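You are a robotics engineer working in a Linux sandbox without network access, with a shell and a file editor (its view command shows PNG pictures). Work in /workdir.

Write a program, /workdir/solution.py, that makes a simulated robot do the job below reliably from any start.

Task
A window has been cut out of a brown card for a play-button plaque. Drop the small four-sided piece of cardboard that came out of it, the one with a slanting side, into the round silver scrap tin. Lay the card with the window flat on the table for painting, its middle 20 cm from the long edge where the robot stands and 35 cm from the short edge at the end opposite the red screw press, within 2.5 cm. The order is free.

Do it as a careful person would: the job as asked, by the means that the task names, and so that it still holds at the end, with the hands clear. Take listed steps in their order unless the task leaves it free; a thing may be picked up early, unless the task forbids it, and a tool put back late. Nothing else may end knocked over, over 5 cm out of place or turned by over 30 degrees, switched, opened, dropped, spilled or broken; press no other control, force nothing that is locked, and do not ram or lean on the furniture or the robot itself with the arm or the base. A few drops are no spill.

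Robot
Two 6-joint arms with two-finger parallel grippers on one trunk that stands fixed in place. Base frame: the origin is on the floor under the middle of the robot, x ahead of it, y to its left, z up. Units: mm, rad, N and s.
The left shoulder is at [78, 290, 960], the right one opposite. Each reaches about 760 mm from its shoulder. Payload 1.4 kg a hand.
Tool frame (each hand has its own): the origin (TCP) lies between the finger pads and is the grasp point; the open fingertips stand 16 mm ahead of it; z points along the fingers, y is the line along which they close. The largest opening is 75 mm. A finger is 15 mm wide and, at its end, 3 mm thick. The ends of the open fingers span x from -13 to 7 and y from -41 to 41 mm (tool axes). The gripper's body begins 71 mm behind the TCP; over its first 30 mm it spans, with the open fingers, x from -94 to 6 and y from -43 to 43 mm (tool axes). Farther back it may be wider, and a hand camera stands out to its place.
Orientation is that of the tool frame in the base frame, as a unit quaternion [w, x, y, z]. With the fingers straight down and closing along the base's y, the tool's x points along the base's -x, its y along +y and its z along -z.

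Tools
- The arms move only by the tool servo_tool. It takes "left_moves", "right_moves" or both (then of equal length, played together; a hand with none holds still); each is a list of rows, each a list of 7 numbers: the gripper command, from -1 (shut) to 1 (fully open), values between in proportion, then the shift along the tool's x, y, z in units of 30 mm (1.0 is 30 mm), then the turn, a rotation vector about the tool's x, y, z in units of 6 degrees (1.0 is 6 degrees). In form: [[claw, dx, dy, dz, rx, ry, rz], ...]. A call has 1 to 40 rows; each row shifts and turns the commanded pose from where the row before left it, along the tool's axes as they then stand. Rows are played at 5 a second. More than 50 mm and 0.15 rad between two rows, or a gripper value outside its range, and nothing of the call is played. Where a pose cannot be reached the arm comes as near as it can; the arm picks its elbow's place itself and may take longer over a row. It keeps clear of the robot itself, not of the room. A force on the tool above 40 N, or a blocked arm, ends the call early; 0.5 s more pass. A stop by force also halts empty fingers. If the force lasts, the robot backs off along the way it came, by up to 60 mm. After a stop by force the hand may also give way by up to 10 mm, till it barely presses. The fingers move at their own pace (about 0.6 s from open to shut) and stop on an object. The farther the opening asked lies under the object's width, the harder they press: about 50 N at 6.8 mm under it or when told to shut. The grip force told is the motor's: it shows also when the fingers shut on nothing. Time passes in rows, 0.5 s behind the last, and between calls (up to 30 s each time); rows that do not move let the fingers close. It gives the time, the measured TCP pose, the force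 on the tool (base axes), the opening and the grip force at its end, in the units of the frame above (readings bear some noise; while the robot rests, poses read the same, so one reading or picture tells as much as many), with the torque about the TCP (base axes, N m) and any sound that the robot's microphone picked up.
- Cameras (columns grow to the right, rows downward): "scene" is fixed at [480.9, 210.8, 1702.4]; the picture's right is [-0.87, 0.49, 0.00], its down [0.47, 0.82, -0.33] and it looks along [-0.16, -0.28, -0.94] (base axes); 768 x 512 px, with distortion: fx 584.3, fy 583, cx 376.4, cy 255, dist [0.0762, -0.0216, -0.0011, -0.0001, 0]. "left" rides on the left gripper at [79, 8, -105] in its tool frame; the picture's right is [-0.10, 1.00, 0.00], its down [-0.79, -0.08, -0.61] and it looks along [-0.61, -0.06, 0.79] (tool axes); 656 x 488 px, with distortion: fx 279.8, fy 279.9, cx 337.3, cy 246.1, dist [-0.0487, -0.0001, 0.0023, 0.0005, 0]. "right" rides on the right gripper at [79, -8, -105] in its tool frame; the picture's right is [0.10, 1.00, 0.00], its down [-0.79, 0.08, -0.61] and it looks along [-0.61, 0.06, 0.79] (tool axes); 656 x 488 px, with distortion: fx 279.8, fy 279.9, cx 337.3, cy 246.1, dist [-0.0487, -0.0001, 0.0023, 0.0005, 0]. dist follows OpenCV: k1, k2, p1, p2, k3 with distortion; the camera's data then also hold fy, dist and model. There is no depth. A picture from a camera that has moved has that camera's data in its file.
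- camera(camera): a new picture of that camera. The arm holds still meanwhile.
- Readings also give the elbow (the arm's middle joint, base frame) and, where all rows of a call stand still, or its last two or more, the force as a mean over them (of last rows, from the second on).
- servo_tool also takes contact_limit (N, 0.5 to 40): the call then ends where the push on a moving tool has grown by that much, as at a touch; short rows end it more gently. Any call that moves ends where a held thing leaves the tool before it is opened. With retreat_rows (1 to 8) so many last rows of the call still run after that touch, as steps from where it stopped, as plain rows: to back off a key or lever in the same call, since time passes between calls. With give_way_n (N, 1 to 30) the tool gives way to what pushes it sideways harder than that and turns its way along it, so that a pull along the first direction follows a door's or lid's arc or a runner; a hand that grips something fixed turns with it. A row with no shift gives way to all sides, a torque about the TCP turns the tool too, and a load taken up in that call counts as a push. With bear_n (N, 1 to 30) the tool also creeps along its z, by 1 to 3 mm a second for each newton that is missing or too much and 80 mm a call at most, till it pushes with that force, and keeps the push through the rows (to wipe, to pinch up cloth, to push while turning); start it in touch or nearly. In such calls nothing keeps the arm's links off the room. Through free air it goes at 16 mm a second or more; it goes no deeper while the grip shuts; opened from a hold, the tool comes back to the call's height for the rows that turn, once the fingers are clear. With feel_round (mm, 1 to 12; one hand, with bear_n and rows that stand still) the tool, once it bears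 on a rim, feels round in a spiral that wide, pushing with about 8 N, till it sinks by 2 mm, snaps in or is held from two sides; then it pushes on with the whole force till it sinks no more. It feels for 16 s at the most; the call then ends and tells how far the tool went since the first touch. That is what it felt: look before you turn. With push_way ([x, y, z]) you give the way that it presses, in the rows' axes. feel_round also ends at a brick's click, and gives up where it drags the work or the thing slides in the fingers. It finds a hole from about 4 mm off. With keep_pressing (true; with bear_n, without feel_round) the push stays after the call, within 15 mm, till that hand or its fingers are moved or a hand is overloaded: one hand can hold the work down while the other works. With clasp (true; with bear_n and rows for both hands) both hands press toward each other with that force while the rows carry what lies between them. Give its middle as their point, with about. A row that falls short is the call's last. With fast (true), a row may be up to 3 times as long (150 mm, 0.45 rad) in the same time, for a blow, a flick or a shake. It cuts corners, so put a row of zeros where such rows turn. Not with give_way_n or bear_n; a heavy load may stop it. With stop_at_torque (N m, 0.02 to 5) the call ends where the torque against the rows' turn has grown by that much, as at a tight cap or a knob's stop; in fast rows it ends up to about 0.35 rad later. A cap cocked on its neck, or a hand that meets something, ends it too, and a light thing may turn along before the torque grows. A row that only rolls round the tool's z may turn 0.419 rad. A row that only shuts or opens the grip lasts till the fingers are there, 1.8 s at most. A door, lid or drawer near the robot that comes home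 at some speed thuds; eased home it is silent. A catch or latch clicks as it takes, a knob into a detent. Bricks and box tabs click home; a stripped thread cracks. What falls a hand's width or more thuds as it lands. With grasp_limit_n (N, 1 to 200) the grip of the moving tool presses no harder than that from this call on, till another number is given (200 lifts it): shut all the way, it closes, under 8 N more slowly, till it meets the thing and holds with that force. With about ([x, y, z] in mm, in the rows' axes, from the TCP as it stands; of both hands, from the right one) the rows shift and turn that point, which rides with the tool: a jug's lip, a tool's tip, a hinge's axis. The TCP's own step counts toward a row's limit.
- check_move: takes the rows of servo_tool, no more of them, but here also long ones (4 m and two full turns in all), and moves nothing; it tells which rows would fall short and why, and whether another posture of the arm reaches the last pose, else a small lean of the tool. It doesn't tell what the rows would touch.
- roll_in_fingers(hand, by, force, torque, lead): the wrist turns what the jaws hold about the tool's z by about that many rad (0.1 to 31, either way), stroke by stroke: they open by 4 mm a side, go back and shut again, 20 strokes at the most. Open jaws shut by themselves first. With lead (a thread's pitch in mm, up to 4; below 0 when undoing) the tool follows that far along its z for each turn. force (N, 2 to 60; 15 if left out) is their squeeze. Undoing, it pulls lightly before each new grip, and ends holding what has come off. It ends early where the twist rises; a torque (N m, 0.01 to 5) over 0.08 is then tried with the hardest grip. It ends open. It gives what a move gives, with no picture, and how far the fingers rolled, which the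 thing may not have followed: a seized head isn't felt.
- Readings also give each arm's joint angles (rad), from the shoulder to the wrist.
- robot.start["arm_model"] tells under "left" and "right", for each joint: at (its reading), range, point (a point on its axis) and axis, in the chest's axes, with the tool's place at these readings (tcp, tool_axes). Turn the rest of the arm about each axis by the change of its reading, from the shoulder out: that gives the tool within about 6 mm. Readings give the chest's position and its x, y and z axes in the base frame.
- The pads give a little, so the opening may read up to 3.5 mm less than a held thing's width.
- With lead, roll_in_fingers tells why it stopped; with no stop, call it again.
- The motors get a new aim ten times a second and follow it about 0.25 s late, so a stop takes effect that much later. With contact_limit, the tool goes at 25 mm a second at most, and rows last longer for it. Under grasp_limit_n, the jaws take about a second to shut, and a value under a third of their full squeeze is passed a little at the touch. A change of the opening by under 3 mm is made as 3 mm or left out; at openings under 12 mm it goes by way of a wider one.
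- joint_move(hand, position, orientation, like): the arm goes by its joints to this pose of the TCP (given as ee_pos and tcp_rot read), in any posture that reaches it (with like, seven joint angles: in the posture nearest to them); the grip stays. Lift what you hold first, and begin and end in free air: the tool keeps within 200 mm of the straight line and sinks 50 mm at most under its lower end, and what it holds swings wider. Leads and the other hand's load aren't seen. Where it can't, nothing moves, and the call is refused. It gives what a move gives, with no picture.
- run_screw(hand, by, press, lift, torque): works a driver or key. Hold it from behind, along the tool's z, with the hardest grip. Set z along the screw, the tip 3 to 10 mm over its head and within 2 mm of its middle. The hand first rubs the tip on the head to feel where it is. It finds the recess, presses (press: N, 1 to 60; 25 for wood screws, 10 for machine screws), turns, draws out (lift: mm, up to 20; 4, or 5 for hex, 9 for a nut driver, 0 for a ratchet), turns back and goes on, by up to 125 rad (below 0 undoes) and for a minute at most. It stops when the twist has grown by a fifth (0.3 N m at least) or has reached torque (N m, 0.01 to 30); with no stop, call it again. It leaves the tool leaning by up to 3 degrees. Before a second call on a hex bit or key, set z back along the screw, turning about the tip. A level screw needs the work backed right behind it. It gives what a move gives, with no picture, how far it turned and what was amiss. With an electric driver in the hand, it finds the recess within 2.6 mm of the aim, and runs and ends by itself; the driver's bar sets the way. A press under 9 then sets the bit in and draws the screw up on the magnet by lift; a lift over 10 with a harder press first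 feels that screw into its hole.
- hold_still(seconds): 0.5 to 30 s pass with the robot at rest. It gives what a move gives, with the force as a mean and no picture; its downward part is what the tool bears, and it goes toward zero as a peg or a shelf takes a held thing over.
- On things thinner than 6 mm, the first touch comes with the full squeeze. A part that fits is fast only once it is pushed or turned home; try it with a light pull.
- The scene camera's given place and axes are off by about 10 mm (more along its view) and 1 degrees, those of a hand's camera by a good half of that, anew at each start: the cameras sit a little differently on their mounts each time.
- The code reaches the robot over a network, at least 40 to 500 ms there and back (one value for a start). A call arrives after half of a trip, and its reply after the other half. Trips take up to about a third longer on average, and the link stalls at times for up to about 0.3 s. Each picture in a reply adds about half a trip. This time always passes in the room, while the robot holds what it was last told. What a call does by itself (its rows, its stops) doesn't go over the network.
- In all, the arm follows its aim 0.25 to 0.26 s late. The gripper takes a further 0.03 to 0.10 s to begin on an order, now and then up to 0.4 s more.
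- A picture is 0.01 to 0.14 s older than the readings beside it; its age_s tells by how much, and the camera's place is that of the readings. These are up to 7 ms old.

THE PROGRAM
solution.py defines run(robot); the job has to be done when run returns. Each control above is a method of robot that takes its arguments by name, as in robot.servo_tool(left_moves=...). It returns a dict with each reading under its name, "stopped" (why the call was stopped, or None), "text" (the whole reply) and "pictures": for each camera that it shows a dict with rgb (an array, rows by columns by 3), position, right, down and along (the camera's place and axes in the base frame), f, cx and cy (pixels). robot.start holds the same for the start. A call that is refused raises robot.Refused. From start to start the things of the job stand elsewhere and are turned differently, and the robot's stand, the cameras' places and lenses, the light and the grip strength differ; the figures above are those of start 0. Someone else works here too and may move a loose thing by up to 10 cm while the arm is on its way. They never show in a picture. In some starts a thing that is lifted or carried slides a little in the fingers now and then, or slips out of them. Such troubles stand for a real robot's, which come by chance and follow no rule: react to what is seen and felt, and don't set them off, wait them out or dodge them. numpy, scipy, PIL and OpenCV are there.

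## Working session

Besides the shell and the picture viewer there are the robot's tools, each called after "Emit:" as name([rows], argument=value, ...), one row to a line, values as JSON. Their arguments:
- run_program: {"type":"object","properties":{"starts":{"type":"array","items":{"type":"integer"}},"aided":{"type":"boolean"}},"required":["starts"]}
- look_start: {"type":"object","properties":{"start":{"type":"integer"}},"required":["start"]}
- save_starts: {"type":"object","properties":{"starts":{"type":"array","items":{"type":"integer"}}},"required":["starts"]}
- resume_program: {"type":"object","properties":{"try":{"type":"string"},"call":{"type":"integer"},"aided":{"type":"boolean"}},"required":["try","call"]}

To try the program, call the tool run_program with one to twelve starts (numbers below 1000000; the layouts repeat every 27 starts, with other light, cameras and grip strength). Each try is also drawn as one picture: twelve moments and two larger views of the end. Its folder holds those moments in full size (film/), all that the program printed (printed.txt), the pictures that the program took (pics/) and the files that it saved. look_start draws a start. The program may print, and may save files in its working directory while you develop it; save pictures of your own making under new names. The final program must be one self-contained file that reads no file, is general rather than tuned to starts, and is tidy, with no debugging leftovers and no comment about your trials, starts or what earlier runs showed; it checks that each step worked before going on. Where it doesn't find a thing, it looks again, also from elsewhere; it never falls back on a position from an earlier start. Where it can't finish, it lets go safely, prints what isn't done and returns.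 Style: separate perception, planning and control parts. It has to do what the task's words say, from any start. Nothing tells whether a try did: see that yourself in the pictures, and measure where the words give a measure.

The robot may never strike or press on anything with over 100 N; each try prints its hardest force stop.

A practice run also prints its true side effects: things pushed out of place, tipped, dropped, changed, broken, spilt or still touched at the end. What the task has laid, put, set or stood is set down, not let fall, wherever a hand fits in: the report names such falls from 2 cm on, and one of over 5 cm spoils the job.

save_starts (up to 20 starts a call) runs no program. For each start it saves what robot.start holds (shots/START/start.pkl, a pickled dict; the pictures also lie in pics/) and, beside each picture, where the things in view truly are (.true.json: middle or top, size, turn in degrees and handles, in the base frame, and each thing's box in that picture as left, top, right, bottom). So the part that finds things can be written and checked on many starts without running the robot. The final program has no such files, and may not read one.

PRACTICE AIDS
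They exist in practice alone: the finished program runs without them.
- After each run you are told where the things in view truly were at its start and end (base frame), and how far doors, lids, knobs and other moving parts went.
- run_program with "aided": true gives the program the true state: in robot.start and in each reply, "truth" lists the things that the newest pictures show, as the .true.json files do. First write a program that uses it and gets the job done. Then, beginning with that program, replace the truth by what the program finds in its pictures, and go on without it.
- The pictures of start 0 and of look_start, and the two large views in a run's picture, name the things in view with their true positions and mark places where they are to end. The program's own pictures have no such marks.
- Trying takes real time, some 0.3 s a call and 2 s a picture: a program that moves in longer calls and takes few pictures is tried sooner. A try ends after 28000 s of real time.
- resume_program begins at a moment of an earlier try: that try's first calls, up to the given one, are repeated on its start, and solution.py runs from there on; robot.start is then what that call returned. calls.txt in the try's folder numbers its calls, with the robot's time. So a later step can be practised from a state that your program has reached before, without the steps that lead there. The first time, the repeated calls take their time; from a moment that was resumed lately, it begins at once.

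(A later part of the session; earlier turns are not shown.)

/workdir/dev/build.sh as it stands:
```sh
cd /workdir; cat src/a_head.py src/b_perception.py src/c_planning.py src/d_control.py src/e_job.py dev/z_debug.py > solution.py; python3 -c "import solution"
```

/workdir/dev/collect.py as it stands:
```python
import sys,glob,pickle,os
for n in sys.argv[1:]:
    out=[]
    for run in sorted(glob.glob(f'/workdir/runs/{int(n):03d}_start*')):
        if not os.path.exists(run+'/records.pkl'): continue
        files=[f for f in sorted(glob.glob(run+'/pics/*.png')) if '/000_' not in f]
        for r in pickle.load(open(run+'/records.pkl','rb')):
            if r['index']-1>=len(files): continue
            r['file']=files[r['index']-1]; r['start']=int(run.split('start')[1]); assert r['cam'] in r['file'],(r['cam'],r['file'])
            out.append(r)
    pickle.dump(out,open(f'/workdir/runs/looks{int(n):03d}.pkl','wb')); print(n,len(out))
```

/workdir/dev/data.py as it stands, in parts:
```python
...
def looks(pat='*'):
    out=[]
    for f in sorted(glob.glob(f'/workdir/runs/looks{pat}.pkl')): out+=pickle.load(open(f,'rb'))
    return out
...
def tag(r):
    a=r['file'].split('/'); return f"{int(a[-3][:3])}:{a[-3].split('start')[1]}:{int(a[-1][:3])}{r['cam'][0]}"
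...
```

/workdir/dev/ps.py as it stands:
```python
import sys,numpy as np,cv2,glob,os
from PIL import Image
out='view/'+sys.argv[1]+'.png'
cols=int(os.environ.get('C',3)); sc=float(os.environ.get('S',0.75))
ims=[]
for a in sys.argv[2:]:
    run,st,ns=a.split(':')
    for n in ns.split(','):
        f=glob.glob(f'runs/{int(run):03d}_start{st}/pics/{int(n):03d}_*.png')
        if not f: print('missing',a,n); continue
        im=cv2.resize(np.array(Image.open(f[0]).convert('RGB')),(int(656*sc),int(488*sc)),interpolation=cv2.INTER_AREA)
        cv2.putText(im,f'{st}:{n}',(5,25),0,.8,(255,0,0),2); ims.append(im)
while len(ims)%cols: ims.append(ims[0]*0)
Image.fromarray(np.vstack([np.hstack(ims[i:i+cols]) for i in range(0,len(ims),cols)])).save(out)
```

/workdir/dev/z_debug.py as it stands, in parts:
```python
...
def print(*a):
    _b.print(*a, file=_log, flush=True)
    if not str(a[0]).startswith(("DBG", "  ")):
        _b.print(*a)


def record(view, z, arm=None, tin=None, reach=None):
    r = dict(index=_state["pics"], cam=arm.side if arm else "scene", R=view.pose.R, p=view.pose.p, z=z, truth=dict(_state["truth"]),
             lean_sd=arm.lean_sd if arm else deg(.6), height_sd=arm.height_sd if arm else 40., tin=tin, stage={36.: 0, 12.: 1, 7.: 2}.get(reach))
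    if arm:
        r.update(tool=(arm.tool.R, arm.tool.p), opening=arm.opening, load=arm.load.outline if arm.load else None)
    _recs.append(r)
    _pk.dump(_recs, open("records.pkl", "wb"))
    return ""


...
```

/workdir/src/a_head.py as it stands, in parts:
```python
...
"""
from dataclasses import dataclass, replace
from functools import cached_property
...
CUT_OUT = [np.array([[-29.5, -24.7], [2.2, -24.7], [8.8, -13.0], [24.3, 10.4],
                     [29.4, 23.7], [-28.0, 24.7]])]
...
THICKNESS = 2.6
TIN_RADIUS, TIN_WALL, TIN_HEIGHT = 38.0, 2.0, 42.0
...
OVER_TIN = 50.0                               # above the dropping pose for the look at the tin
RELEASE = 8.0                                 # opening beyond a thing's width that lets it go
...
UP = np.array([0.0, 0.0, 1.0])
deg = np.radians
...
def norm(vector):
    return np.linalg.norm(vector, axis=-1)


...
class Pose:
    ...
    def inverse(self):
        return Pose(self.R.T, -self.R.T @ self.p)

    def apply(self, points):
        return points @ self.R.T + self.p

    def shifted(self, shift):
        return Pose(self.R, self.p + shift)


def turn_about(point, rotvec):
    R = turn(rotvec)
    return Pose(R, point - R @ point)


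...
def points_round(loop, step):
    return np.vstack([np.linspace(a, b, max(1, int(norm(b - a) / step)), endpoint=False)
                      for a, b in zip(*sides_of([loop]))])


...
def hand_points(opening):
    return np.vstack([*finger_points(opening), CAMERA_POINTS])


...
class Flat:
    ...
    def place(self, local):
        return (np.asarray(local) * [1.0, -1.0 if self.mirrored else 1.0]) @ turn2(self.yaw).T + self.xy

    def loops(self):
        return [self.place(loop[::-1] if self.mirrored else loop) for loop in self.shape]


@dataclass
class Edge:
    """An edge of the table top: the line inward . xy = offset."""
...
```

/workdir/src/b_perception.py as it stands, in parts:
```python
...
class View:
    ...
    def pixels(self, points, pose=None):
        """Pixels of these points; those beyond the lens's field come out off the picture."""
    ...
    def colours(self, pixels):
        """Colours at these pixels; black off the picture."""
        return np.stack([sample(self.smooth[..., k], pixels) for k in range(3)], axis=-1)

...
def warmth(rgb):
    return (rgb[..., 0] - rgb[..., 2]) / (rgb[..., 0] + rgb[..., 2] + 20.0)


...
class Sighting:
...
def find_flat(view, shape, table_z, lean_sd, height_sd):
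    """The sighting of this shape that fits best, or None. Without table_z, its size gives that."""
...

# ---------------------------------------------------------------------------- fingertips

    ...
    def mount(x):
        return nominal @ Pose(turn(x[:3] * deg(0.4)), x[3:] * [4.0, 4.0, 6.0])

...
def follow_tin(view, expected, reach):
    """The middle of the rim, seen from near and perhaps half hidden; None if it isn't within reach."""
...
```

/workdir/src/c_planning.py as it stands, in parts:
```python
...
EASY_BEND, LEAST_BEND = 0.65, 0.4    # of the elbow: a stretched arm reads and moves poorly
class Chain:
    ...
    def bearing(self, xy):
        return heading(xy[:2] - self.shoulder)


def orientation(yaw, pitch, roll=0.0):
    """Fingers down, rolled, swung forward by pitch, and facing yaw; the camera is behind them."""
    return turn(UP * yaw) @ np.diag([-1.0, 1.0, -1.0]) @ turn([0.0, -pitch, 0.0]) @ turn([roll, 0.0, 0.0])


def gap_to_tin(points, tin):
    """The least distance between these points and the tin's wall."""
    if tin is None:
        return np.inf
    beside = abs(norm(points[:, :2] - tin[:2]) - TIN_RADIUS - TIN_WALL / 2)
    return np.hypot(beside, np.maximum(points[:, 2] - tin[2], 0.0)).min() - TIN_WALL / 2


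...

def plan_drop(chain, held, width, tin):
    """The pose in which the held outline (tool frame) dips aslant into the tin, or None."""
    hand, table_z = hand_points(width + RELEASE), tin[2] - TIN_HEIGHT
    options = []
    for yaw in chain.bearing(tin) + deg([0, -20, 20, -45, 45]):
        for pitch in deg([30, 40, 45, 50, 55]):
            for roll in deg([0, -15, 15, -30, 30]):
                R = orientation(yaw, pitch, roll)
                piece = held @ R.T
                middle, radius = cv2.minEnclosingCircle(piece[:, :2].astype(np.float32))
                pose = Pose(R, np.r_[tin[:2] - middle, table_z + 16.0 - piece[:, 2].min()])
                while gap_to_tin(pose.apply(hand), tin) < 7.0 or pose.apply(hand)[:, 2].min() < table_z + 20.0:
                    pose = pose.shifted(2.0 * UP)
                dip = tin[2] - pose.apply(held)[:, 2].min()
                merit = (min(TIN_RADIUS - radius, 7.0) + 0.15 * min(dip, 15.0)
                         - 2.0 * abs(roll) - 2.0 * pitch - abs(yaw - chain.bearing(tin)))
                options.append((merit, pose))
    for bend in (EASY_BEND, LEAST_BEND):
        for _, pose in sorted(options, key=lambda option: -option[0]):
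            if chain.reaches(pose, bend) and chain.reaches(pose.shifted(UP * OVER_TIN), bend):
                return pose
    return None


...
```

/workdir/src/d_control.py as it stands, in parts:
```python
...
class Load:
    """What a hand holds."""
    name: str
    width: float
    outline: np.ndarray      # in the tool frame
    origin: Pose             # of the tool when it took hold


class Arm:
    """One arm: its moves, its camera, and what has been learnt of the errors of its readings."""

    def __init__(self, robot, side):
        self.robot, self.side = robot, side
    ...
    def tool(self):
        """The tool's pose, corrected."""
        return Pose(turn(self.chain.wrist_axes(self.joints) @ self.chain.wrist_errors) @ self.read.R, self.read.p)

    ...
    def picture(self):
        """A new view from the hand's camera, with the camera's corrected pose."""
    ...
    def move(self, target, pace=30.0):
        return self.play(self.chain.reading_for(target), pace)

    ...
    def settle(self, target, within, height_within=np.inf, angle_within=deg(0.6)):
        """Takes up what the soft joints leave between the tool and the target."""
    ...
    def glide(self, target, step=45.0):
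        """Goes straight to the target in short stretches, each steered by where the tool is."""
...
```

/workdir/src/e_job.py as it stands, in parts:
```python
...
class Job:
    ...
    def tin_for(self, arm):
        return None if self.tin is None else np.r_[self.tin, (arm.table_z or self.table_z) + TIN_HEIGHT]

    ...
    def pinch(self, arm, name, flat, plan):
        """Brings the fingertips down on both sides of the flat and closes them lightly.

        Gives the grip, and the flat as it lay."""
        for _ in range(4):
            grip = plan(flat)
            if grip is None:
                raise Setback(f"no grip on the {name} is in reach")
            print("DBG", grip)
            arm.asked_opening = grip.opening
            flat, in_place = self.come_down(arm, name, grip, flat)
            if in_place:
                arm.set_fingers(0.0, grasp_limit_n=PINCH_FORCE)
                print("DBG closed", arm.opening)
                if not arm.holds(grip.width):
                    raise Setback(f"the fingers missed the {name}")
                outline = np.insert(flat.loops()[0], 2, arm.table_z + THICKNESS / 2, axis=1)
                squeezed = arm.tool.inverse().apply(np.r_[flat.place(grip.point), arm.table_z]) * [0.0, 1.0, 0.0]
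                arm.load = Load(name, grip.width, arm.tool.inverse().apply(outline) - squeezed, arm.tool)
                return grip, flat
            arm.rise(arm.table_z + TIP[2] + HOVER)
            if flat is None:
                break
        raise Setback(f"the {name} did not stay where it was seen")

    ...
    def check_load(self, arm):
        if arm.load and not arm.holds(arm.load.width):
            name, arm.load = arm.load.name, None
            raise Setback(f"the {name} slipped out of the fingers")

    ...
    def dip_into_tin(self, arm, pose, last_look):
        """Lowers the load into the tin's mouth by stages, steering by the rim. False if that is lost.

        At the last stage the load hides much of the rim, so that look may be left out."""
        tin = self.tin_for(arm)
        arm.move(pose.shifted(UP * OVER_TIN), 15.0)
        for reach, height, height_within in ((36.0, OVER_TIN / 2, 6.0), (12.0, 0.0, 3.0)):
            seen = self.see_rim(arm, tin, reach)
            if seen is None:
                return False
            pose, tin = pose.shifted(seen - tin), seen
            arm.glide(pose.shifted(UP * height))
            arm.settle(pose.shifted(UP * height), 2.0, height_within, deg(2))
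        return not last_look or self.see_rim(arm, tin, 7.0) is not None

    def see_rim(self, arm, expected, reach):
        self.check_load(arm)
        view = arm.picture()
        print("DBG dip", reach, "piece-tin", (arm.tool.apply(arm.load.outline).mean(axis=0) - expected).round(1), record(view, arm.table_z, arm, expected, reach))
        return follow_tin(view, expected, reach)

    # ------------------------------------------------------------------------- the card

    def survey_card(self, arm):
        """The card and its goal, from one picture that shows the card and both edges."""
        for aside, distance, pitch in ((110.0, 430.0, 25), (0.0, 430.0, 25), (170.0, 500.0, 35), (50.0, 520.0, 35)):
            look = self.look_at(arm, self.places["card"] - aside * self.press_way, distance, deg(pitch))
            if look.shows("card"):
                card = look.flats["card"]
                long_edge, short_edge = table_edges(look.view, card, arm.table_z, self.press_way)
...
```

View /workdir/view/a.png

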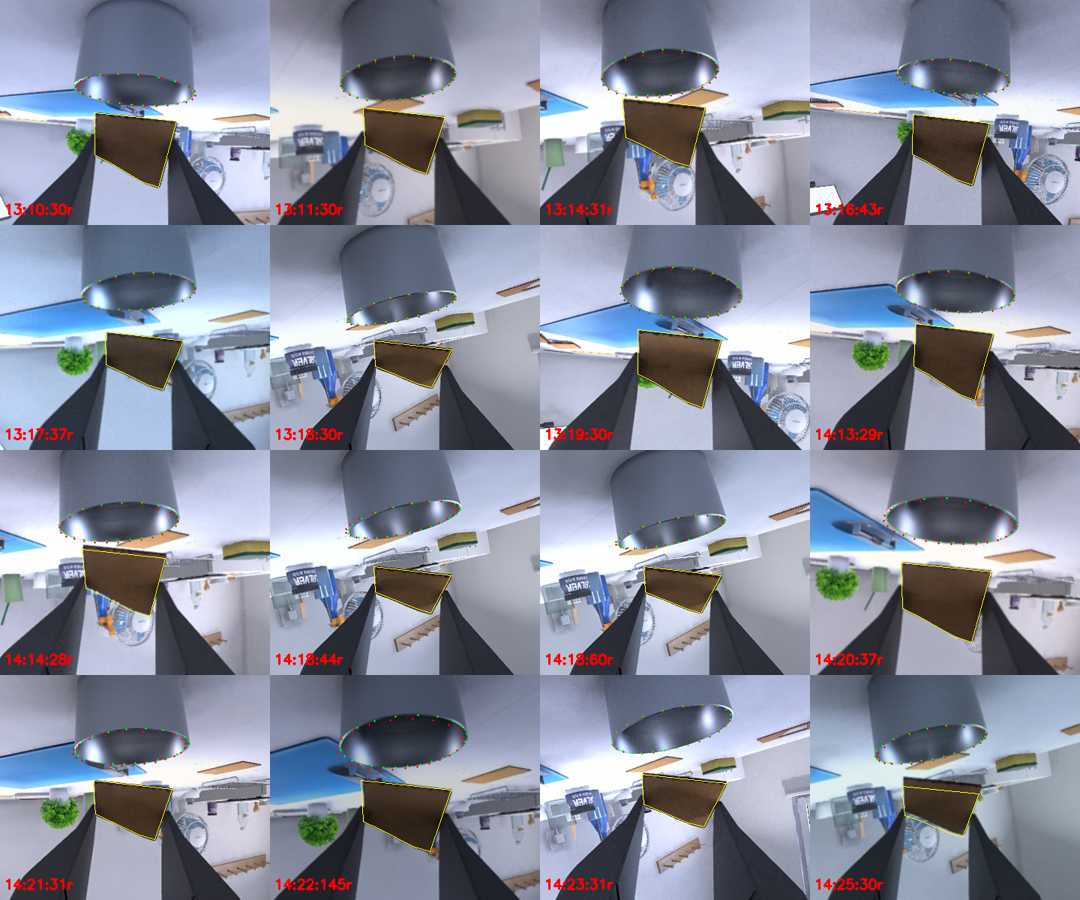

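```bash
cd /workdir && python3 - <<'EOF'
p='src/b_perception.py'; s=open(p).read()
s=s.replace('''# ---------------------------------------------------------------------------- fingertips''','''def find_held(view, shape, camera, table_z):
    """The outline of a held flat in the camera's frame, or None.

    It is sought as if it still lay on the table and the camera stood where it did then."""
    view = copy(view)
    view.pose = camera
    sighting = find_flat(view, shape, table_z, deg(3.0), 6.0)
    if sighting is None:
        return None
    return (turn_about(camera.p, sighting.lean) @ camera).inverse().apply(sighting.flat.outline(sighting.table_z))


# ---------------------------------------------------------------------------- fingertips''')
open(p,'w').write(s)
p='src/a_head.py'; s=open(p).read()
s=s.replace("from dataclasses import","from copy import copy\nfrom dataclasses import")
s=s.replace('''        return [self.place(loop[::-1] if self.mirrored else loop) for loop in self.shape]
''','''        return [self.place(loop[::-1] if self.mirrored else loop) for loop in self.shape]

    def outline(self, table_z):
        return np.insert(self.loops()[0], 2, table_z + THICKNESS / 2, axis=1)
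''')
open(p,'w').write(s)
EOF
cat > dev/th.py <<'EOF'
import sys;sys.path.insert(0,'/workdir/dev')
from data import *
for r in looks(sys.argv[1]):
    if r.get('tin') is None: continue
    load=r['load']; tool=Pose(*r['tool']); low=tool.apply(load)[:,2].min()-r['tin'][2]
    if low<8: continue
    r2=dict(r,load=None); v=view(r2); mount=tool.inverse()@v.pose
    n=np.linalg.svd(load-load.mean(0))[2][2]; n*=-np.sign(n[2]); x=np.array([-1.,0,0]); x-=n*(x@n); x/=norm(x)
    R=np.array([x,np.cross(n,x),n]); origin=Pose(R,np.array([450,0,761.3])-R@load.mean(0))
    t=time.time(); h=find_held(v,CUT_OUT,origin@mount,760.)
    if h is None: print(tag(r),round(low),None); continue
    h=mount.apply(h); m=np.linalg.svd(h-h.mean(0))[2][2]
    print(tag(r),round(low),(h-load).mean(0).round(1),'tilt',round(np.degrees(np.arccos(abs(m@n)))),'max',norm(h-load).max().round(1),round(time.time()-t,1))
EOF
python3 dev/th.py '01[234]' | awk '{printf "%-62s", $0} NR%2==0{print ""}'
```

```text
12:10:39r 42 [4.8 0.7 1.3] tilt 1 max 5.1 0.1                 12:10:48r 53 None                                             
12:10:56r 51 [7.7 0.6 1.5] tilt 1 max 7.9 0.2                 12:10:63r 52 [7.7 0.6 1.5] tilt 1 max 7.9 0.1                 
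12:10:97r 41 None                                             12:10:105r 52 None                                            
12:10:112r 52 None                                            12:10:119r 53 [5.  0.6 1.3] tilt 1 max 5.4 0.1                
12:10:151r 42 None                                            12:10:159r 52 None                                            
12:10:165r 54 None                                            12:10:172r 52 [7.3 0.6 1.5] tilt 1 max 7.6 0.1                
12:10:207r 42 None                                            12:10:213r 51 None                                            
12:10:220r 51 None                                            12:10:226r 50 [2.8 0.6 1.6] tilt 1 max 3.5 0.1                
12:10:256r 43 [6.4 0.6 0.9] tilt 1 max 6.6 0.1                12:10:262r 54 [6.4 0.5 0.9] tilt 1 max 6.7 0.1                
12:10:269r 52 [11.7  0.6  1.4] tilt 1 max 12.0 0.1            12:11:28r 52 [-0.8  0.6  0.6] tilt 1 max 1.4 0.1              
12:11:36r 41 None                                             12:11:44r 42 None                                             
12:11:53r 44 None                                             12:11:89r 51 None                                             
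12:11:96r 45 [-0.5  0.9  0.2] tilt 1 max 2.1 0.1              12:11:104r 48 [-0.4  0.8  0.3] tilt 1 max 1.7 0.1             
12:11:111r 47 [-0.4  0.8  0.2] tilt 1 max 1.7 0.1             12:11:142r 52 None                                            
12:11:149r 46 [-0.7  0.8  0.1] tilt 1 max 1.7 0.1             12:11:156r 47 [-0.7  0.8  0. ] tilt 1 max 1.8 0.1             
12:11:162r 48 [-0.7  0.8  0.1] tilt 1 max 1.8 0.1             12:11:193r 53 None                                            
12:11:199r 47 [-0.9  0.9  0.6] tilt 1 max 2.2 0.1             12:11:206r 48 None                                            
12:11:212r 47 [-1.   0.9  0.7] tilt 1 max 2.3 0.1             12:11:242r 50 [-1.1  0.9  0.6] tilt 1 max 2.4 0.1             
12:11:249r 41 None                                            12:11:256r 40 None                                            
12:11:264r 39 None                                            12:11:295r 50 [-1.2  0.6  0.8] tilt 1 max 2.1 0.2             
12:11:302r 38 None                                            12:11:309r 41 None                                            
12:11:316r 38 None                                            12:12:40r 51 [-0.2  0.6  0.6] tilt 1 max 1.3 0.2              
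12:12:43r 22 [-0.2  0.4  0.7] tilt 1 max 1.1 0.3              12:13:27r 41 [-0.4  0.6  1. ] tilt 1 max 1.8 0.1              
12:13:36r 46 [-0.4  0.6  1. ] tilt 1 max 1.7 0.1              12:13:43r 45 [-0.4  0.6  1. ] tilt 1 max 1.7 0.1              
12:13:50r 47 [-0.6  0.5  1.4] tilt 1 max 1.9 0.1              12:13:85r 41 [-0.6  0.5  0.9] tilt 1 max 1.7 0.1              
12:13:93r 45 [-0.6  0.5  1. ] tilt 1 max 1.6 0.1              12:13:100r 43 [-0.6  0.4  1.1] tilt 1 max 1.7 0.1             
12:13:107r 46 [-0.6  0.5  1. ] tilt 1 max 1.6 0.1             12:13:144r 39 [-0.6  0.5  1.3] tilt 1 max 2.1 0.1             
12:13:152r 51 [-0.7  0.6  1.4] tilt 1 max 2.1 0.1             12:13:158r 51 [-0.6  0.6  1.4] tilt 1 max 2.1 0.1             
12:13:165r 50 [-0.7  0.5  1.4] tilt 1 max 2.1 0.1             12:13:195r 45 [-0.6  0.4  0.8] tilt 1 max 1.5 0.1             
12:13:203r 48 [-0.6  0.4  0.9] tilt 0 max 1.3 0.2             12:13:209r 49 [-0.6  0.4  0.9] tilt 0 max 1.4 0.1             
12:13:216r 49 [-0.6  0.4  1. ] tilt 0 max 1.3 0.1             12:13:247r 42 [-0.8  0.6  1. ] tilt 1 max 1.9 0.1             
12:13:253r 52 [-0.8  0.6  1. ] tilt 1 max 1.8 0.1             12:13:259r 52 [-0.8  0.6  1. ] tilt 1 max 1.8 0.1             
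12:13:266r 51 None                                            12:13:295r 45 [-0.7  0.6  1. ] tilt 1 max 1.9 0.1             
12:13:303r 46 [-0.9  0.6  1.2] tilt 1 max 1.9 0.1             12:13:309r 51 [-0.8  0.5  1.2] tilt 0 max 1.8 0.1             
12:13:315r 50 [-0.8  0.5  1.2] tilt 0 max 1.8 0.1             12:14:25r 37 [5.8 0.5 0.2] tilt 1 max 6.1 0.2                 
12:14:29r 17 None                                             12:15:27r 38 [-0.8  0.5  1. ] tilt 0 max 1.7 0.3              
12:15:30r 19 [-0.9  0.6  1.1] tilt 1 max 1.9 0.2              12:18:25r 49 [-1.   0.9  0.7] tilt 1 max 2.0 0.2              
12:18:33r 50 [-1.   0.8  0.7] tilt 1 max 1.9 0.1              12:18:40r 51 [-1.   0.7  0.7] tilt 1 max 1.8 0.1              
12:18:47r 51 [-1.   0.8  0.8] tilt 1 max 1.9 0.2              12:18:87r 51 [-1.1  0.5  1.1] tilt 1 max 2.1 0.1              
12:18:94r 52 [-1.2  0.6  1. ] tilt 1 max 2.2 0.1              12:18:101r 53 [-1.   0.5  0.9] tilt 1 max 1.9 0.1             
12:18:108r 52 [-1.1  0.6  1.1] tilt 1 max 2.0 0.1             12:18:143r 50 [-0.6  0.7  0.7] tilt 1 max 1.6 0.1             
12:18:150r 49 [-0.6  0.7  0.7] tilt 1 max 1.7 0.1             12:18:157r 48 [-0.6  0.7  0.8] tilt 1 max 1.8 0.1             
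12:18:163r 49 [-0.6  0.7  0.7] tilt 1 max 1.7 0.1             12:18:199r 50 [-0.7  0.6  0.3] tilt 1 max 1.3 0.1             
12:18:206r 53 [-0.6  0.8  0.2] tilt 1 max 1.6 0.1             12:18:212r 53 [-0.6  0.7  0.3] tilt 1 max 1.4 0.1             
12:18:219r 53 [-0.6  0.8  0.2] tilt 1 max 1.6 0.1             12:18:250r 52 [-1.4  0.9  1. ] tilt 1 max 2.5 0.1             
12:18:257r 51 [-1.4  0.9  1. ] tilt 1 max 2.6 0.1             12:18:263r 51 [-1.5  0.9  1.1] tilt 1 max 2.7 0.2             
12:18:270r 50 [-1.4  0.9  1. ] tilt 1 max 2.6 0.2             12:9:26r 41 [-1.   0.8  0.7] tilt 1 max 1.9 0.1               
12:9:30r 22 [-1.1  0.7  0.9] tilt 1 max 1.9 0.1               13:10:28r 43 None                                             
13:10:30r 17 None                                             13:11:26r 52 [-1.   0.9  0.6] tilt 1 max 2.4 0.2              
13:11:30r 19 None                                             13:14:27r 36 [-1.5  0.5  0.7] tilt 1 max 1.9 0.2              
13:14:31r 16 None                                             13:16:41r 44 [-0.8  0.7  0.3] tilt 1 max 1.5 0.1              
13:16:43r 27 [-0.9  0.7  0.4] tilt 1 max 1.6 0.1              13:17:34r 41 None                                             
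13:17:37r 25 None                                             13:18:25r 49 [-0.6  0.9  0.4] tilt 1 max 1.7 0.1              
13:18:30r 18 [-0.6  0.8  0.4] tilt 1 max 1.6 0.1              13:19:28r 42 [-0.7  0.4  0.3] tilt 1 max 1.2 0.2              
13:19:30r 26 [-0.6  0.4  0.3] tilt 1 max 1.1 0.1              14:13:27r 43 [-0.7  0.6  0.7] tilt 1 max 1.8 0.1              
14:13:29r 23 [-0.7  0.5  0.7] tilt 1 max 1.4 0.1              14:14:24r 38 None                                             
14:14:28r 16 [2.2 0.4 0.3] tilt 0 max 2.4 0.3                 14:18:40r 53 [-0.6  0.7  0.2] tilt 1 max 1.4 0.1              
14:18:44r 27 [-0.5  0.7  0.1] tilt 1 max 1.4 0.2              14:18:56r 50 [-0.6  0.9  0.5] tilt 1 max 1.7 0.2              
14:18:60r 20 [-0.5  0.9  0.4] tilt 1 max 1.5 0.1              14:20:34r 47 [-0.1  0.7  0.7] tilt 1 max 1.5 0.1              
14:20:37r 25 [-0.   0.7  0.6] tilt 1 max 1.5 0.1              14:21:27r 41 [-0.7  0.7  1. ] tilt 1 max 1.8 0.1              
14:21:31r 21 [-0.6  0.7  0.9] tilt 1 max 1.6 0.1              14:22:141r 38 None                                            
14:22:145r 21 None                                            14:23:26r 49 [-0.3  0.6  0.9] tilt 1 max 1.8 0.1              
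14:23:31r 24 [-0.4  0.7  1. ] tilt 1 max 2.0 0.1              14:25:26r 50 [ 5.2  0.4 -0.8] tilt 2 max 5.7 0.1              
14:25:30r 23 [ 5.4  0.4 -1. ] tilt 2 max 5.9 0.1              
```

```bash
cd /workdir && python3 - <<'EOF'
p='src/b_perception.py'; s=open(p).read()
i=s.index('def find_held'); j=s.index('# ---------------------------------------------------------------------------- fingertips')
open('dev/find_held.py','w').write('from copy import copy\n'+s[i:j])
s=s[:i]+'''def slide_of(view, outline, way):
    """How far a held piece of cardboard has slid this way from its outline; 0 if that is unclear."""
    rim = points_round(outline, 1.5)
    inward = outline.mean(axis=0) - rim
    slides = np.arange(-8.0, 20.0, 0.5)

    def warm_share(points):
        return np.mean(warmth(view.colours(view.pixels(points))) > 0.13)

    contrast = [np.mean([warm_share(rim + slide * way + margin * inward)
                         - warm_share(rim + slide * way - margin * inward) for margin in (0.05, 0.1)])
                for slide in slides]
    print("DBG slide", slides[np.argmax(contrast)], round(max(contrast), 2))
    return slides[np.argmax(contrast)] if max(contrast) > 0.4 else 0.0


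'''+s[j:]
open(p,'w').write(s)
p='src/a_head.py'; s=open(p).read()
s=s.replace("from copy import copy\n",""); open(p,'w').write(s)
EOF
cat > dev/th.py <<'EOF'
import sys;sys.path.insert(0,'/workdir/dev')
import data; from data import *
exec(open('/workdir/dev/find_held.py').read())
last=[]; data.print=lambda *a: last.append(a)
rows=[]
for r in looks(sys.argv[1]):
    if r.get('tin') is None: continue
    load=r['load']; tool=Pose(*r['tool']); low=tool.apply(load)[:,2].min()-r['tin'][2]
    if low<8: continue
    r2=dict(r,load=None); v=view(r2); mount=tool.inverse()@v.pose
    n=np.linalg.svd(load-load.mean(0))[2][2]; n*=-np.sign(n[2]); x=np.array([-1.,0,0]); x-=n*(x@n); x/=norm(x)
    R=np.array([x,np.cross(n,x),n]); origin=Pose(R,np.array([450,0,761.3])-R@load.mean(0))
    h=find_held(v,CUT_OUT,origin@mount,760.)
    s=slide_of(v,tool.apply(load),tool.R@-x)
    rows.append((tag(r),s,last[-1][2],np.nan if h is None else (mount.apply(h)-load).mean(0)@-x))
A=np.array([r[1:] for r in rows]); print(len(A),'contrast',np.percentile(A[:,1],[0,5,50,100]),'diff',np.nanpercentile(A[:,0]-A[:,2],[0,5,50,95,100]))
print(*[f"{r[0]}={r[1]}" for r in rows if np.isnan(r[3])])
EOF
python3 dev/th.py '01[234]'
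```

```text
127 contrast [0.61 0.77 0.88 1.  ] diff [-0.51 -0.29  0.89  1.72  2.2 ]
12:10:48r=6.5 12:10:97r=0.5 12:10:105r=0.5 12:10:112r=0.5 12:10:151r=0.0 12:10:159r=0.5 12:10:165r=6.0 12:10:207r=1.5 12:10:213r=1.5 12:10:220r=5.0 12:11:36r=0.5 12:11:44r=0.5 12:11:53r=0.5 12:11:89r=0.5 12:11:142r=0.5 12:11:193r=0.5 12:11:206r=1.0 12:11:249r=0.5 12:11:256r=0.5 12:11:264r=0.5 12:11:302r=0.5 12:11:309r=0.5 12:11:316r=0.5 12:13:266r=0.5 12:14:29r=7.0 13:10:28r=0.5 13:10:30r=0.5 13:11:30r=0.0 13:14:31r=-0.5 13:17:34r=1.5 13:17:37r=1.0 14:14:24r=-0.5 14:22:141r=0.0 14:22:145r=0.5
```

```bash
cd /workdir && python3 - <<'EOF'
p='src/c_planning.py'; s=open(p).read()
old=s[s.index('def plan_drop'):s.index('    for bend in (EASY_BEND, LEAST_BEND):\n        for _, pose')]
new='''def dropping_pose(R, held, width, tin):
    """The lowest pose of this orientation with the held outline (tool frame) amid the tin's mouth."""
    hand, table_z, piece = hand_points(width + RELEASE), tin[2] - TIN_HEIGHT, held @ R.T
    middle, _ = cv2.minEnclosingCircle(piece[:, :2].astype(np.float32))
    pose = Pose(R, np.r_[tin[:2] - middle, table_z + 16.0 - piece[:, 2].min()])
    while gap_to_tin(pose.apply(hand), tin) < 7.0 or pose.apply(hand)[:, 2].min() < table_z + 20.0:
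        pose = pose.shifted(2.0 * UP)
    return pose


def plan_drop(chain, held, width, tin):
    """The pose in which the held outline dips aslant into the tin with most room, or None."""
    options = []
    for swing in deg([0, -20, 20, -45, 45]):
        for pitch in deg([30, 40, 45, 50, 55]):
            for roll in deg([0, -15, 15, -30, 30]):
                pose = dropping_pose(orientation(chain.bearing(tin) + swing, pitch, roll), held, width, tin)
                piece = pose.apply(held) - tin
                room, dip = TIN_RADIUS - norm(piece[:, :2]).max(), -piece[:, 2].min()
                merit = min(room, 7.0) + 0.15 * min(dip, 15.0) - 2.0 * abs(roll) - 2.0 * pitch - abs(swing)
                options.append((merit, pose))
'''
s=s.replace(old,new); open(p,'w').write(s)

p='src/e_job.py'; s=open(p).read()
old=s[s.index('        tin = self.tin_for(arm)\n        arm.move(pose.shifted(UP * OVER_TIN)'):s.index('    # ------------------------------------------------------------------------- the card')]
new='''        tin, load = self.tin_for(arm), arm.load
        arm.move(pose.shifted(UP * OVER_TIN), 15.0)
        for reach, height, height_within in ((36.0, OVER_TIN / 2, 6.0), (12.0, 0.0, 3.0)):
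            self.check_load(arm)
            view = arm.picture()
            print("DBG dip", reach, record(view, arm.table_z, arm, tin, reach))
            tin = follow_tin(view, tin, reach)
            if tin is None:
                return False
            load.outline += load.sliding_way * slide_of(view, arm.tool.apply(load.outline), arm.tool.R @ load.sliding_way)
            pose = dropping_pose(pose.R, load.outline, load.width, tin)
            arm.glide(pose.shifted(UP * height))
            arm.settle(pose.shifted(UP * height), 2.0, height_within, deg(2))
        self.check_load(arm)
        view = arm.picture()
        print("DBG dip", 7.0, record(view, arm.table_z, arm, tin, 7.0))
        return not last_look or follow_tin(view, tin, 7.0) is not None

'''
s=s.replace(old,new)
s=s.replace('''                outline = np.insert(flat.loops()[0], 2, arm.table_z + THICKNESS / 2, axis=1)
''','')
s=s.replace("arm.tool.inverse().apply(outline) - squeezed","arm.tool.inverse().apply(flat.outline(arm.table_z)) - squeezed")
open(p,'w').write(s)
p='src/d_control.py'; s=open(p).read()
s=s.replace('''    origin: Pose             # of the tool when it took hold
''','''    origin: Pose             # of the tool when it took hold

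    @property
    def sliding_way(self):
        """The one way in which it can slide between the fingers, in the tool frame."""
        return np.cross(UP @ self.origin.R, [0.0, 1.0, 0.0])
''')
open(p,'w').write(s)
p='dev/z_debug.py'; s=open(p).read()
s=s.replace("load=arm.load.outline if","load=arm.load.outline.copy() if"); open(p,'w').write(s)
EOF
sh dev/build.sh; rm -f log.txt
```

```text
(no output)
```

Emit:
run_program(starts=[24,26,28,33,34,35,31,38,22,10], aided=true)

```text
start 24: the program ran to its end; ended at 110 s after 81 calls; force stops 0; side effects: none; picture: runs/016_start24/film.png
truly, at the start (base frame, mm): cardboard cut-out middle [424.0, -40.0, 761.0], turned -90.0 degrees; scrap tin middle [510.0, -123.0, 781.0], turned -1.0 degrees; window card middle [450.0, 270.0, 761.0], turned -90.0 degrees; front strip top [450.0, -350.0, 760.0], turned -90.0 degrees; press-out ring middle [638.0, -540.0, 775.0], turned -90.0 degrees; cardboard offcut middle [511.0, -141.0, 765.0], turned -5.0 degrees; cardboard offcut middle [510.0, -123.0, 765.0], turned 1.0 degrees
truly, at the end (base frame, mm): cardboard cut-out middle [512.0, -121.0, 783.0], turned -47.0 degrees; scrap tin middle [510.0, -123.0, 781.0], turned -1.0 degrees; window card middle [524.0, 100.0, 761.0], turned -89.0 degrees; front strip top [450.0, -350.0, 760.0], turned -90.0 degrees; press-out ring middle [638.0, -540.0, 775.0], turned -90.0 degrees; sponge middle [650.0, 375.0, 776.0]; cardboard offcut middle [511.0, -141.0, 765.0], turned -5.0 degrees
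truly, parts that move: board clip turns from 0 (shut) to 28 (open) degrees: -0 at the start, -0 to -0 on the way, -0 at the end
Setback: no grip on the cut-out is in reach
Done: the cut-out is in the tin and the card lies at its place.

start 26: the program ran to its end; ended at 98 s after 66 calls; force stops 0; side effects: none; picture: runs/016_start26/film.png
truly, at the start (base frame, mm): cardboard cut-out middle [474.0, -90.0, 761.0], turned -90.0 degrees; scrap tin middle [555.0, -284.0, 781.0], turned -61.0 degrees; window card middle [500.0, 220.0, 761.0], turned -90.0 degrees; front strip top [500.0, -400.0, 760.0], turned -90.0 degrees; cardboard offcut middle [540.0, -294.0, 765.0], turned -65.0 degrees; cardboard offcut middle [555.0, -284.0, 765.0], turned -59.0 degrees; cardboard offcut middle [569.0, -274.0, 765.0], turned -53.0 degrees
truly, at the end (base frame, mm): cardboard cut-out middle [558.0, -284.0, 782.0], turned -81.0 degrees; scrap tin middle [555.0, -284.0, 781.0], turned -61.0 degrees; window card middle [570.0, 47.0, 761.0], turned -89.0 degrees; front strip top [500.0, -400.0, 760.0], turned -90.0 degrees; cardboard offcut middle [539.0, -294.0, 765.0], turned -65.0 degrees; cardboard offcut middle [569.0, -274.0, 765.0], turned -53.0 degrees; press-out ring middle [688.0, -590.0, 775.0], turned -90.0 degrees; sponge middle [700.0, 325.0, 776.0]
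truly, parts that move: board clip turns from 0 (shut) to 28 (open) degrees: -0 at the start, -0 to -0 on the way, -0 at the end
Done: the cut-out is in the tin and the card lies at its place.

start 28: the program ran to its end; ended at 80 s after 59 calls; force stops 0; side effects: none; picture: runs/016_start28/film.png
truly, at the start (base frame, mm): cardboard cut-out middle [474.0, -140.0, 761.0], turned -90.0 degrees; scrap tin middle [586.0, -192.0, 781.0], turned -109.0 degrees; window card middle [500.0, 170.0, 761.0], turned -90.0 degrees; front strip top [500.0, -450.0, 760.0], turned -90.0 degrees; cardboard offcut middle [569.0, -187.0, 765.0], turned -113.0 degrees; cardboard offcut middle [586.0, -192.0, 765.0], turned -107.0 degrees; cardboard offcut middle [603.0, -196.0, 765.0], turned -101.0 degrees
truly, at the end (base frame, mm): cardboard cut-out middle [590.0, -192.0, 781.0], turned -69.0 degrees; scrap tin middle [586.0, -192.0, 781.0], turned -109.0 degrees; window card middle [571.0, 0.0, 761.0], turned -90.0 degrees; front strip top [500.0, -450.0, 760.0], turned -90.0 degrees; cardboard offcut middle [568.0, -187.0, 765.0], turned -112.0 degrees; cardboard offcut middle [603.0, -196.0, 765.0], turned -101.0 degrees; press-out ring middle [688.0, -640.0, 775.0], turned -90.0 degrees
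truly, parts that move: board clip turns from 0 (shut) to 28 (open) degrees: -0 at the start, -0 to -0 on the way, -0 at the end
Done: the cut-out is in the tin and the card lies at its place.

start 33: the program ran to its end; ended at 258 s after 206 calls; force stops 0; side effects: none; picture: runs/016_start33/film.png
truly, at the start (base frame, mm): cardboard cut-out middle [374.0, -90.0, 761.0], turned -90.0 degrees; scrap tin middle [451.0, -118.0, 781.0], turned -87.0 degrees; window card middle [400.0, 220.0, 761.0], turned -90.0 degrees; front strip top [400.0, -400.0, 760.0], turned -90.0 degrees; cardboard offcut middle [433.0, -120.0, 765.0], turned -91.0 degrees; cardboard offcut middle [451.0, -118.0, 765.0], turned -85.0 degrees; cardboard offcut middle [469.0, -115.0, 765.0], turned -79.0 degrees; face card middle [645.0, 75.0, 761.0], turned -96.0 degrees; sponge middle [600.0, 325.0, 776.0]
truly, at the end (base frame, mm): cardboard cut-out middle [374.0, -90.0, 761.0], turned -90.0 degrees; scrap tin middle [451.0, -118.0, 781.0], turned -87.0 degrees; window card middle [400.0, 220.0, 761.0], turned -90.0 degrees; front strip top [400.0, -400.0, 760.0], turned -90.0 degrees; sponge middle [600.0, 325.0, 776.0]; press-out ring middle [588.0, -590.0, 775.0], turned -90.0 degrees; cardboard offcut middle [433.0, -120.0, 765.0], turned -91.0 degrees; cardboard offcut middle [451.0, -118.0, 765.0], turned -85.0 degrees; cardboard offcut middle [469.0, -115.0, 765.0], turned -79.0 degrees
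truly, parts that move: board clip turns from 0 (shut) to 28 (open) degrees: -0 at the start, -0 to -0 on the way, -0 at the end
Setback: the red press was not found
Setback: the cut-out was not where it had been seen
Setback: the cut-out was not where it had been seen
Setback: the cut-out was not where it had been seen
Setback: the cut-out was not where it had been seen
Setback: the cut-out was not where it had been seen
Setback: the cut-out was not where it had been seen
Setback: the cut-out was not where it had been seen
Setback: the cut-out was not where it had been seen
Setback: the red press was not found
Setback: the red press was not found
Setback: the red press was not found
Setback: the red press was not found
Setback: the red press was not found
Setback: the red press was not found
Setback: the red press was not found
Setback: the red press was not found
Not done: the cut-out is not in the tin (the cut-out was not where it had been seen).
Not done: the card is not at its place (the red press was not found).

start 34: the program ran to its end; ended at 95 s after 58 calls; force stops 0; side effects: none; picture: runs/016_start34/film.png
truly, at the start (base frame, mm): cardboard cut-out middle [474.0, -90.0, 761.0], turned -90.0 degrees; scrap tin middle [581.0, -282.0, 781.0], turned -119.0 degrees; window card middle [500.0, 220.0, 761.0], turned -90.0 degrees; front strip top [500.0, -400.0, 760.0], turned -90.0 degrees; cardboard offcut middle [565.0, -274.0, 765.0], turned -123.0 degrees; cardboard offcut middle [581.0, -282.0, 765.0], turned -117.0 degrees; cardboard offcut middle [597.0, -289.0, 765.0], turned -111.0 degrees
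truly, at the end (base frame, mm): cardboard cut-out middle [585.0, -283.0, 781.0], turned -80.0 degrees; scrap tin middle [581.0, -282.0, 781.0], turned -119.0 degrees; window card middle [577.0, 49.0, 761.0], turned -88.0 degrees; front strip top [500.0, -400.0, 760.0], turned -90.0 degrees; cardboard offcut middle [564.0, -274.0, 765.0], turned -122.0 degrees; cardboard offcut middle [597.0, -289.0, 765.0], turned -111.0 degrees; press-out ring middle [688.0, -590.0, 775.0], turned -90.0 degrees; sponge middle [700.0, 325.0, 776.0]
truly, parts that move: board clip turns from 0 (shut) to 28 (open) degrees: -0 at the start, -0 to -0 on the way, -0 at the end
Done: the cut-out is in the tin and the card lies at its place.

start 35: the program ran to its end; ended at 112 s after 68 calls; force stops 0; side effects: none; picture: runs/016_start35/film.png
truly, at the start (base frame, mm): cardboard cut-out middle [524.0, -40.0, 761.0], turned -90.0 degrees; scrap tin middle [583.0, -211.0, 781.0], turned 29.0 degrees; window card middle [550.0, 270.0, 761.0], turned -90.0 degrees; front strip top [550.0, -350.0, 760.0], turned -90.0 degrees; cardboard offcut middle [573.0, -197.0, 765.0], turned 37.0 degrees; cardboard offcut middle [583.0, -211.0, 765.0], turned 31.0 degrees; cardboard offcut middle [593.0, -226.0, 765.0], turned 25.0 degrees
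truly, at the end (base frame, mm): cardboard cut-out middle [586.0, -210.0, 781.0], turned -61.0 degrees; scrap tin middle [583.0, -211.0, 781.0], turned 29.0 degrees; window card middle [623.0, 104.0, 761.0], turned -89.0 degrees; front strip top [550.0, -350.0, 760.0], turned -90.0 degrees; cardboard offcut middle [594.0, -223.0, 765.0], turned 23.0 degrees; cardboard offcut middle [573.0, -197.0, 765.0], turned 37.0 degrees
truly, parts that move: board clip turns from 0 (shut) to 28 (open) degrees: -0 at the start, -0 to -0 on the way, -0 at the end
Done: the cut-out is in the tin and the card lies at its place.

start 31: the program ran to its end; ended at 80 s after 63 calls; force stops 0; side effects: none; picture: runs/016_start31/film.png
truly, at the start (base frame, mm): cardboard cut-out middle [374.0, -40.0, 761.0], turned -90.0 degrees; scrap tin middle [455.0, -2.0, 781.0], turned 73.0 degrees; window card middle [400.0, 270.0, 761.0], turned -90.0 degrees; front strip top [400.0, -350.0, 760.0], turned -90.0 degrees; cardboard offcut middle [437.0, 1.0, 765.0], turned 81.0 degrees; cardboard offcut middle [455.0, -3.0, 765.0], turned 75.0 degrees; cardboard offcut middle [473.0, -6.0, 765.0], turned 69.0 degrees; sponge middle [600.0, 375.0, 776.0]; face card middle [645.0, 125.0, 761.0], turned -96.0 degrees
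truly, at the end (base frame, mm): cardboard cut-out middle [458.0, 0.0, 780.0], turned -36.0 degrees; scrap tin middle [455.0, -2.0, 781.0], turned 73.0 degrees; window card middle [476.0, 103.0, 761.0], turned -88.0 degrees; front strip top [400.0, -350.0, 760.0], turned -90.0 degrees; press-out ring middle [588.0, -540.0, 775.0], turned -90.0 degrees; sponge middle [600.0, 375.0, 776.0]
truly, parts that move: board clip turns from 0 (shut) to 28 (open) degrees: -0 at the start, -0 to -0 on the way, -0 at the end
Done: the cut-out is in the tin and the card lies at its place.

start 38: the program ran to its end; ended at 95 s after 63 calls; force stops 0; side effects: none; picture: runs/016_start38/film.png
truly, at the start (base frame, mm): cardboard cut-out middle [424.0, -90.0, 761.0], turned -90.0 degrees; scrap tin middle [520.0, -63.0, 781.0], turned -105.0 degrees; window card middle [450.0, 220.0, 761.0], turned -90.0 degrees; front strip top [450.0, -400.0, 760.0], turned -90.0 degrees; cardboard offcut middle [502.0, -59.0, 765.0], turned -109.0 degrees; cardboard offcut middle [520.0, -63.0, 765.0], turned -103.0 degrees; cardboard offcut middle [538.0, -66.0, 765.0], turned -97.0 degrees; sponge middle [650.0, 325.0, 776.0]; face card middle [695.0, 75.0, 761.0], turned -96.0 degrees
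truly, at the end (base frame, mm): cardboard cut-out middle [526.0, -61.0, 781.0], turned -46.0 degrees; scrap tin middle [520.0, -63.0, 781.0], turned -105.0 degrees; window card middle [524.0, 54.0, 761.0], turned -90.0 degrees; front strip top [450.0, -400.0, 760.0], turned -90.0 degrees; press-out ring middle [638.0, -590.0, 775.0], turned -90.0 degrees; sponge middle [650.0, 325.0, 776.0]
truly, parts that move: board clip turns from 0 (shut) to 28 (open) degrees: -0 at the start, -0 to -0 on the way, -0 at the end
Done: the cut-out is in the tin and the card lies at its place.

start 22: the program ran to its end; ended at 107 s after 66 calls; force stops 0; side effects: none; picture: runs/016_start22/film.png
truly, at the start (base frame, mm): cardboard cut-out middle [524.0, -90.0, 761.0], turned -90.0 degrees; scrap tin middle [627.0, -205.0, 781.0], turned 137.0 degrees; window card middle [550.0, 220.0, 761.0], turned -90.0 degrees; front strip top [550.0, -400.0, 760.0], turned -90.0 degrees; cardboard offcut middle [616.0, -219.0, 765.0], turned 145.0 degrees; cardboard offcut middle [627.0, -205.0, 765.0], turned 139.0 degrees; cardboard offcut middle [639.0, -191.0, 765.0], turned 133.0 degrees
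truly, at the end (base frame, mm): cardboard cut-out middle [631.0, -205.0, 781.0], turned -62.0 degrees; scrap tin middle [627.0, -205.0, 781.0], turned 137.0 degrees; window card middle [623.0, 49.0, 761.0], turned -89.0 degrees; front strip top [550.0, -400.0, 760.0], turned -90.0 degrees; cardboard offcut middle [616.0, -219.0, 765.0], turned 145.0 degrees
truly, parts that move: board clip turns from 0 (shut) to 28 (open) degrees: -0 at the start, -0 to -0 on the way, -0 at the end
Setback: the cut-out did not stay where it was seen
Done: the cut-out is in the tin and the card lies at its place.

start 10: the program ran to its end; ended at 98 s after 65 calls; force stops 0; side effects: none; picture: runs/016_start10/film.png
truly, at the start (base frame, mm): cardboard cut-out middle [424.0, -40.0, 761.0], turned -90.0 degrees; scrap tin middle [474.0, -206.0, 781.0], turned -134.0 degrees; window card middle [450.0, 270.0, 761.0], turned -90.0 degrees; front strip top [450.0, -350.0, 760.0], turned -90.0 degrees; cardboard offcut middle [460.0, -194.0, 765.0], turned -138.0 degrees; cardboard offcut middle [474.0, -206.0, 765.0], turned -132.0 degrees; cardboard offcut middle [488.0, -217.0, 765.0], turned -126.0 degrees
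truly, at the end (base frame, mm): cardboard cut-out middle [477.0, -206.0, 780.0], turned -65.0 degrees; scrap tin middle [474.0, -206.0, 781.0], turned -134.0 degrees; window card middle [527.0, 96.0, 761.0], turned -89.0 degrees; front strip top [450.0, -350.0, 760.0], turned -90.0 degrees; cardboard offcut middle [488.0, -217.0, 765.0], turned -126.0 degrees; press-out ring middle [638.0, -540.0, 775.0], turned -90.0 degrees; cardboard offcut middle [460.0, -194.0, 765.0], turned -138.0 degrees; sponge middle [650.0, 375.0, 776.0]
truly, parts that move: board clip turns from 0 (shut) to 28 (open) degrees: -0 at the start, -0 to -0 on the way, -0 at the end
Done: the cut-out is in the tin and the card lies at its place.
```

```bash
cd /workdir && python3 dev/collect.py 16; ls runs/016_start33/pics/*.png | xargs -n1 basename | head -16 | tr '\n' ' '; grep -v pic runs/016_start33/log.txt | sed -n 4,14p | cut -c1-200; N=$(ls runs/016_start33/pics/*.png | xargs -n1 basename | sed -n '4,5p;10,13p' | cut -c1-3 | paste -sd,); S=0.6 python3 dev/ps.py b 16:33:$N
```

```text
16 204
000_left.png 000_right.png 000_scene.png 002_left.png 005_right.png 007_left.png 009_right.png 012_left.png 014_right.png 018_scene.png 020_right.png 023_right.png 025_right.png 027_right.png 030_right.png 032_scene.png DBG press [(0.0, 0.0), (0.0, 0.0)]
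DBG press [(0.0, 0.0), (0.0, 0.0)]
DBG press [(0.0, 0.0), (0.0, 0.0)]
Setback: the red press was not found
DBG scene {'card': [388.0, 219.0], 'cut-out': [364.0, -91.0], 'tin': [442.0, -127.0]} ['card', 'cut-out'] True 779.5839429765256 Edge(inward=array([ 9.99999757e-01, -6.96954571e-04]), offset=np.float6
DBG look right {} tin None z 779.6 [0. 0. 0.] True 
DBG look right {} tin [ 446.2 -121.6  798.1] z 779.6 [0. 0. 0.] True 
DBG look right {} tin None z 779.6 [0. 0. 0.] True 
DBG look right {} tin None z 779.6 [0. 0. 0.] True 
DBG look right {} tin None z 779.6 [0. 0. 0.] True 
Setback: the cut-out was not where it had been seenxargs: basename: terminated by signal 13
```

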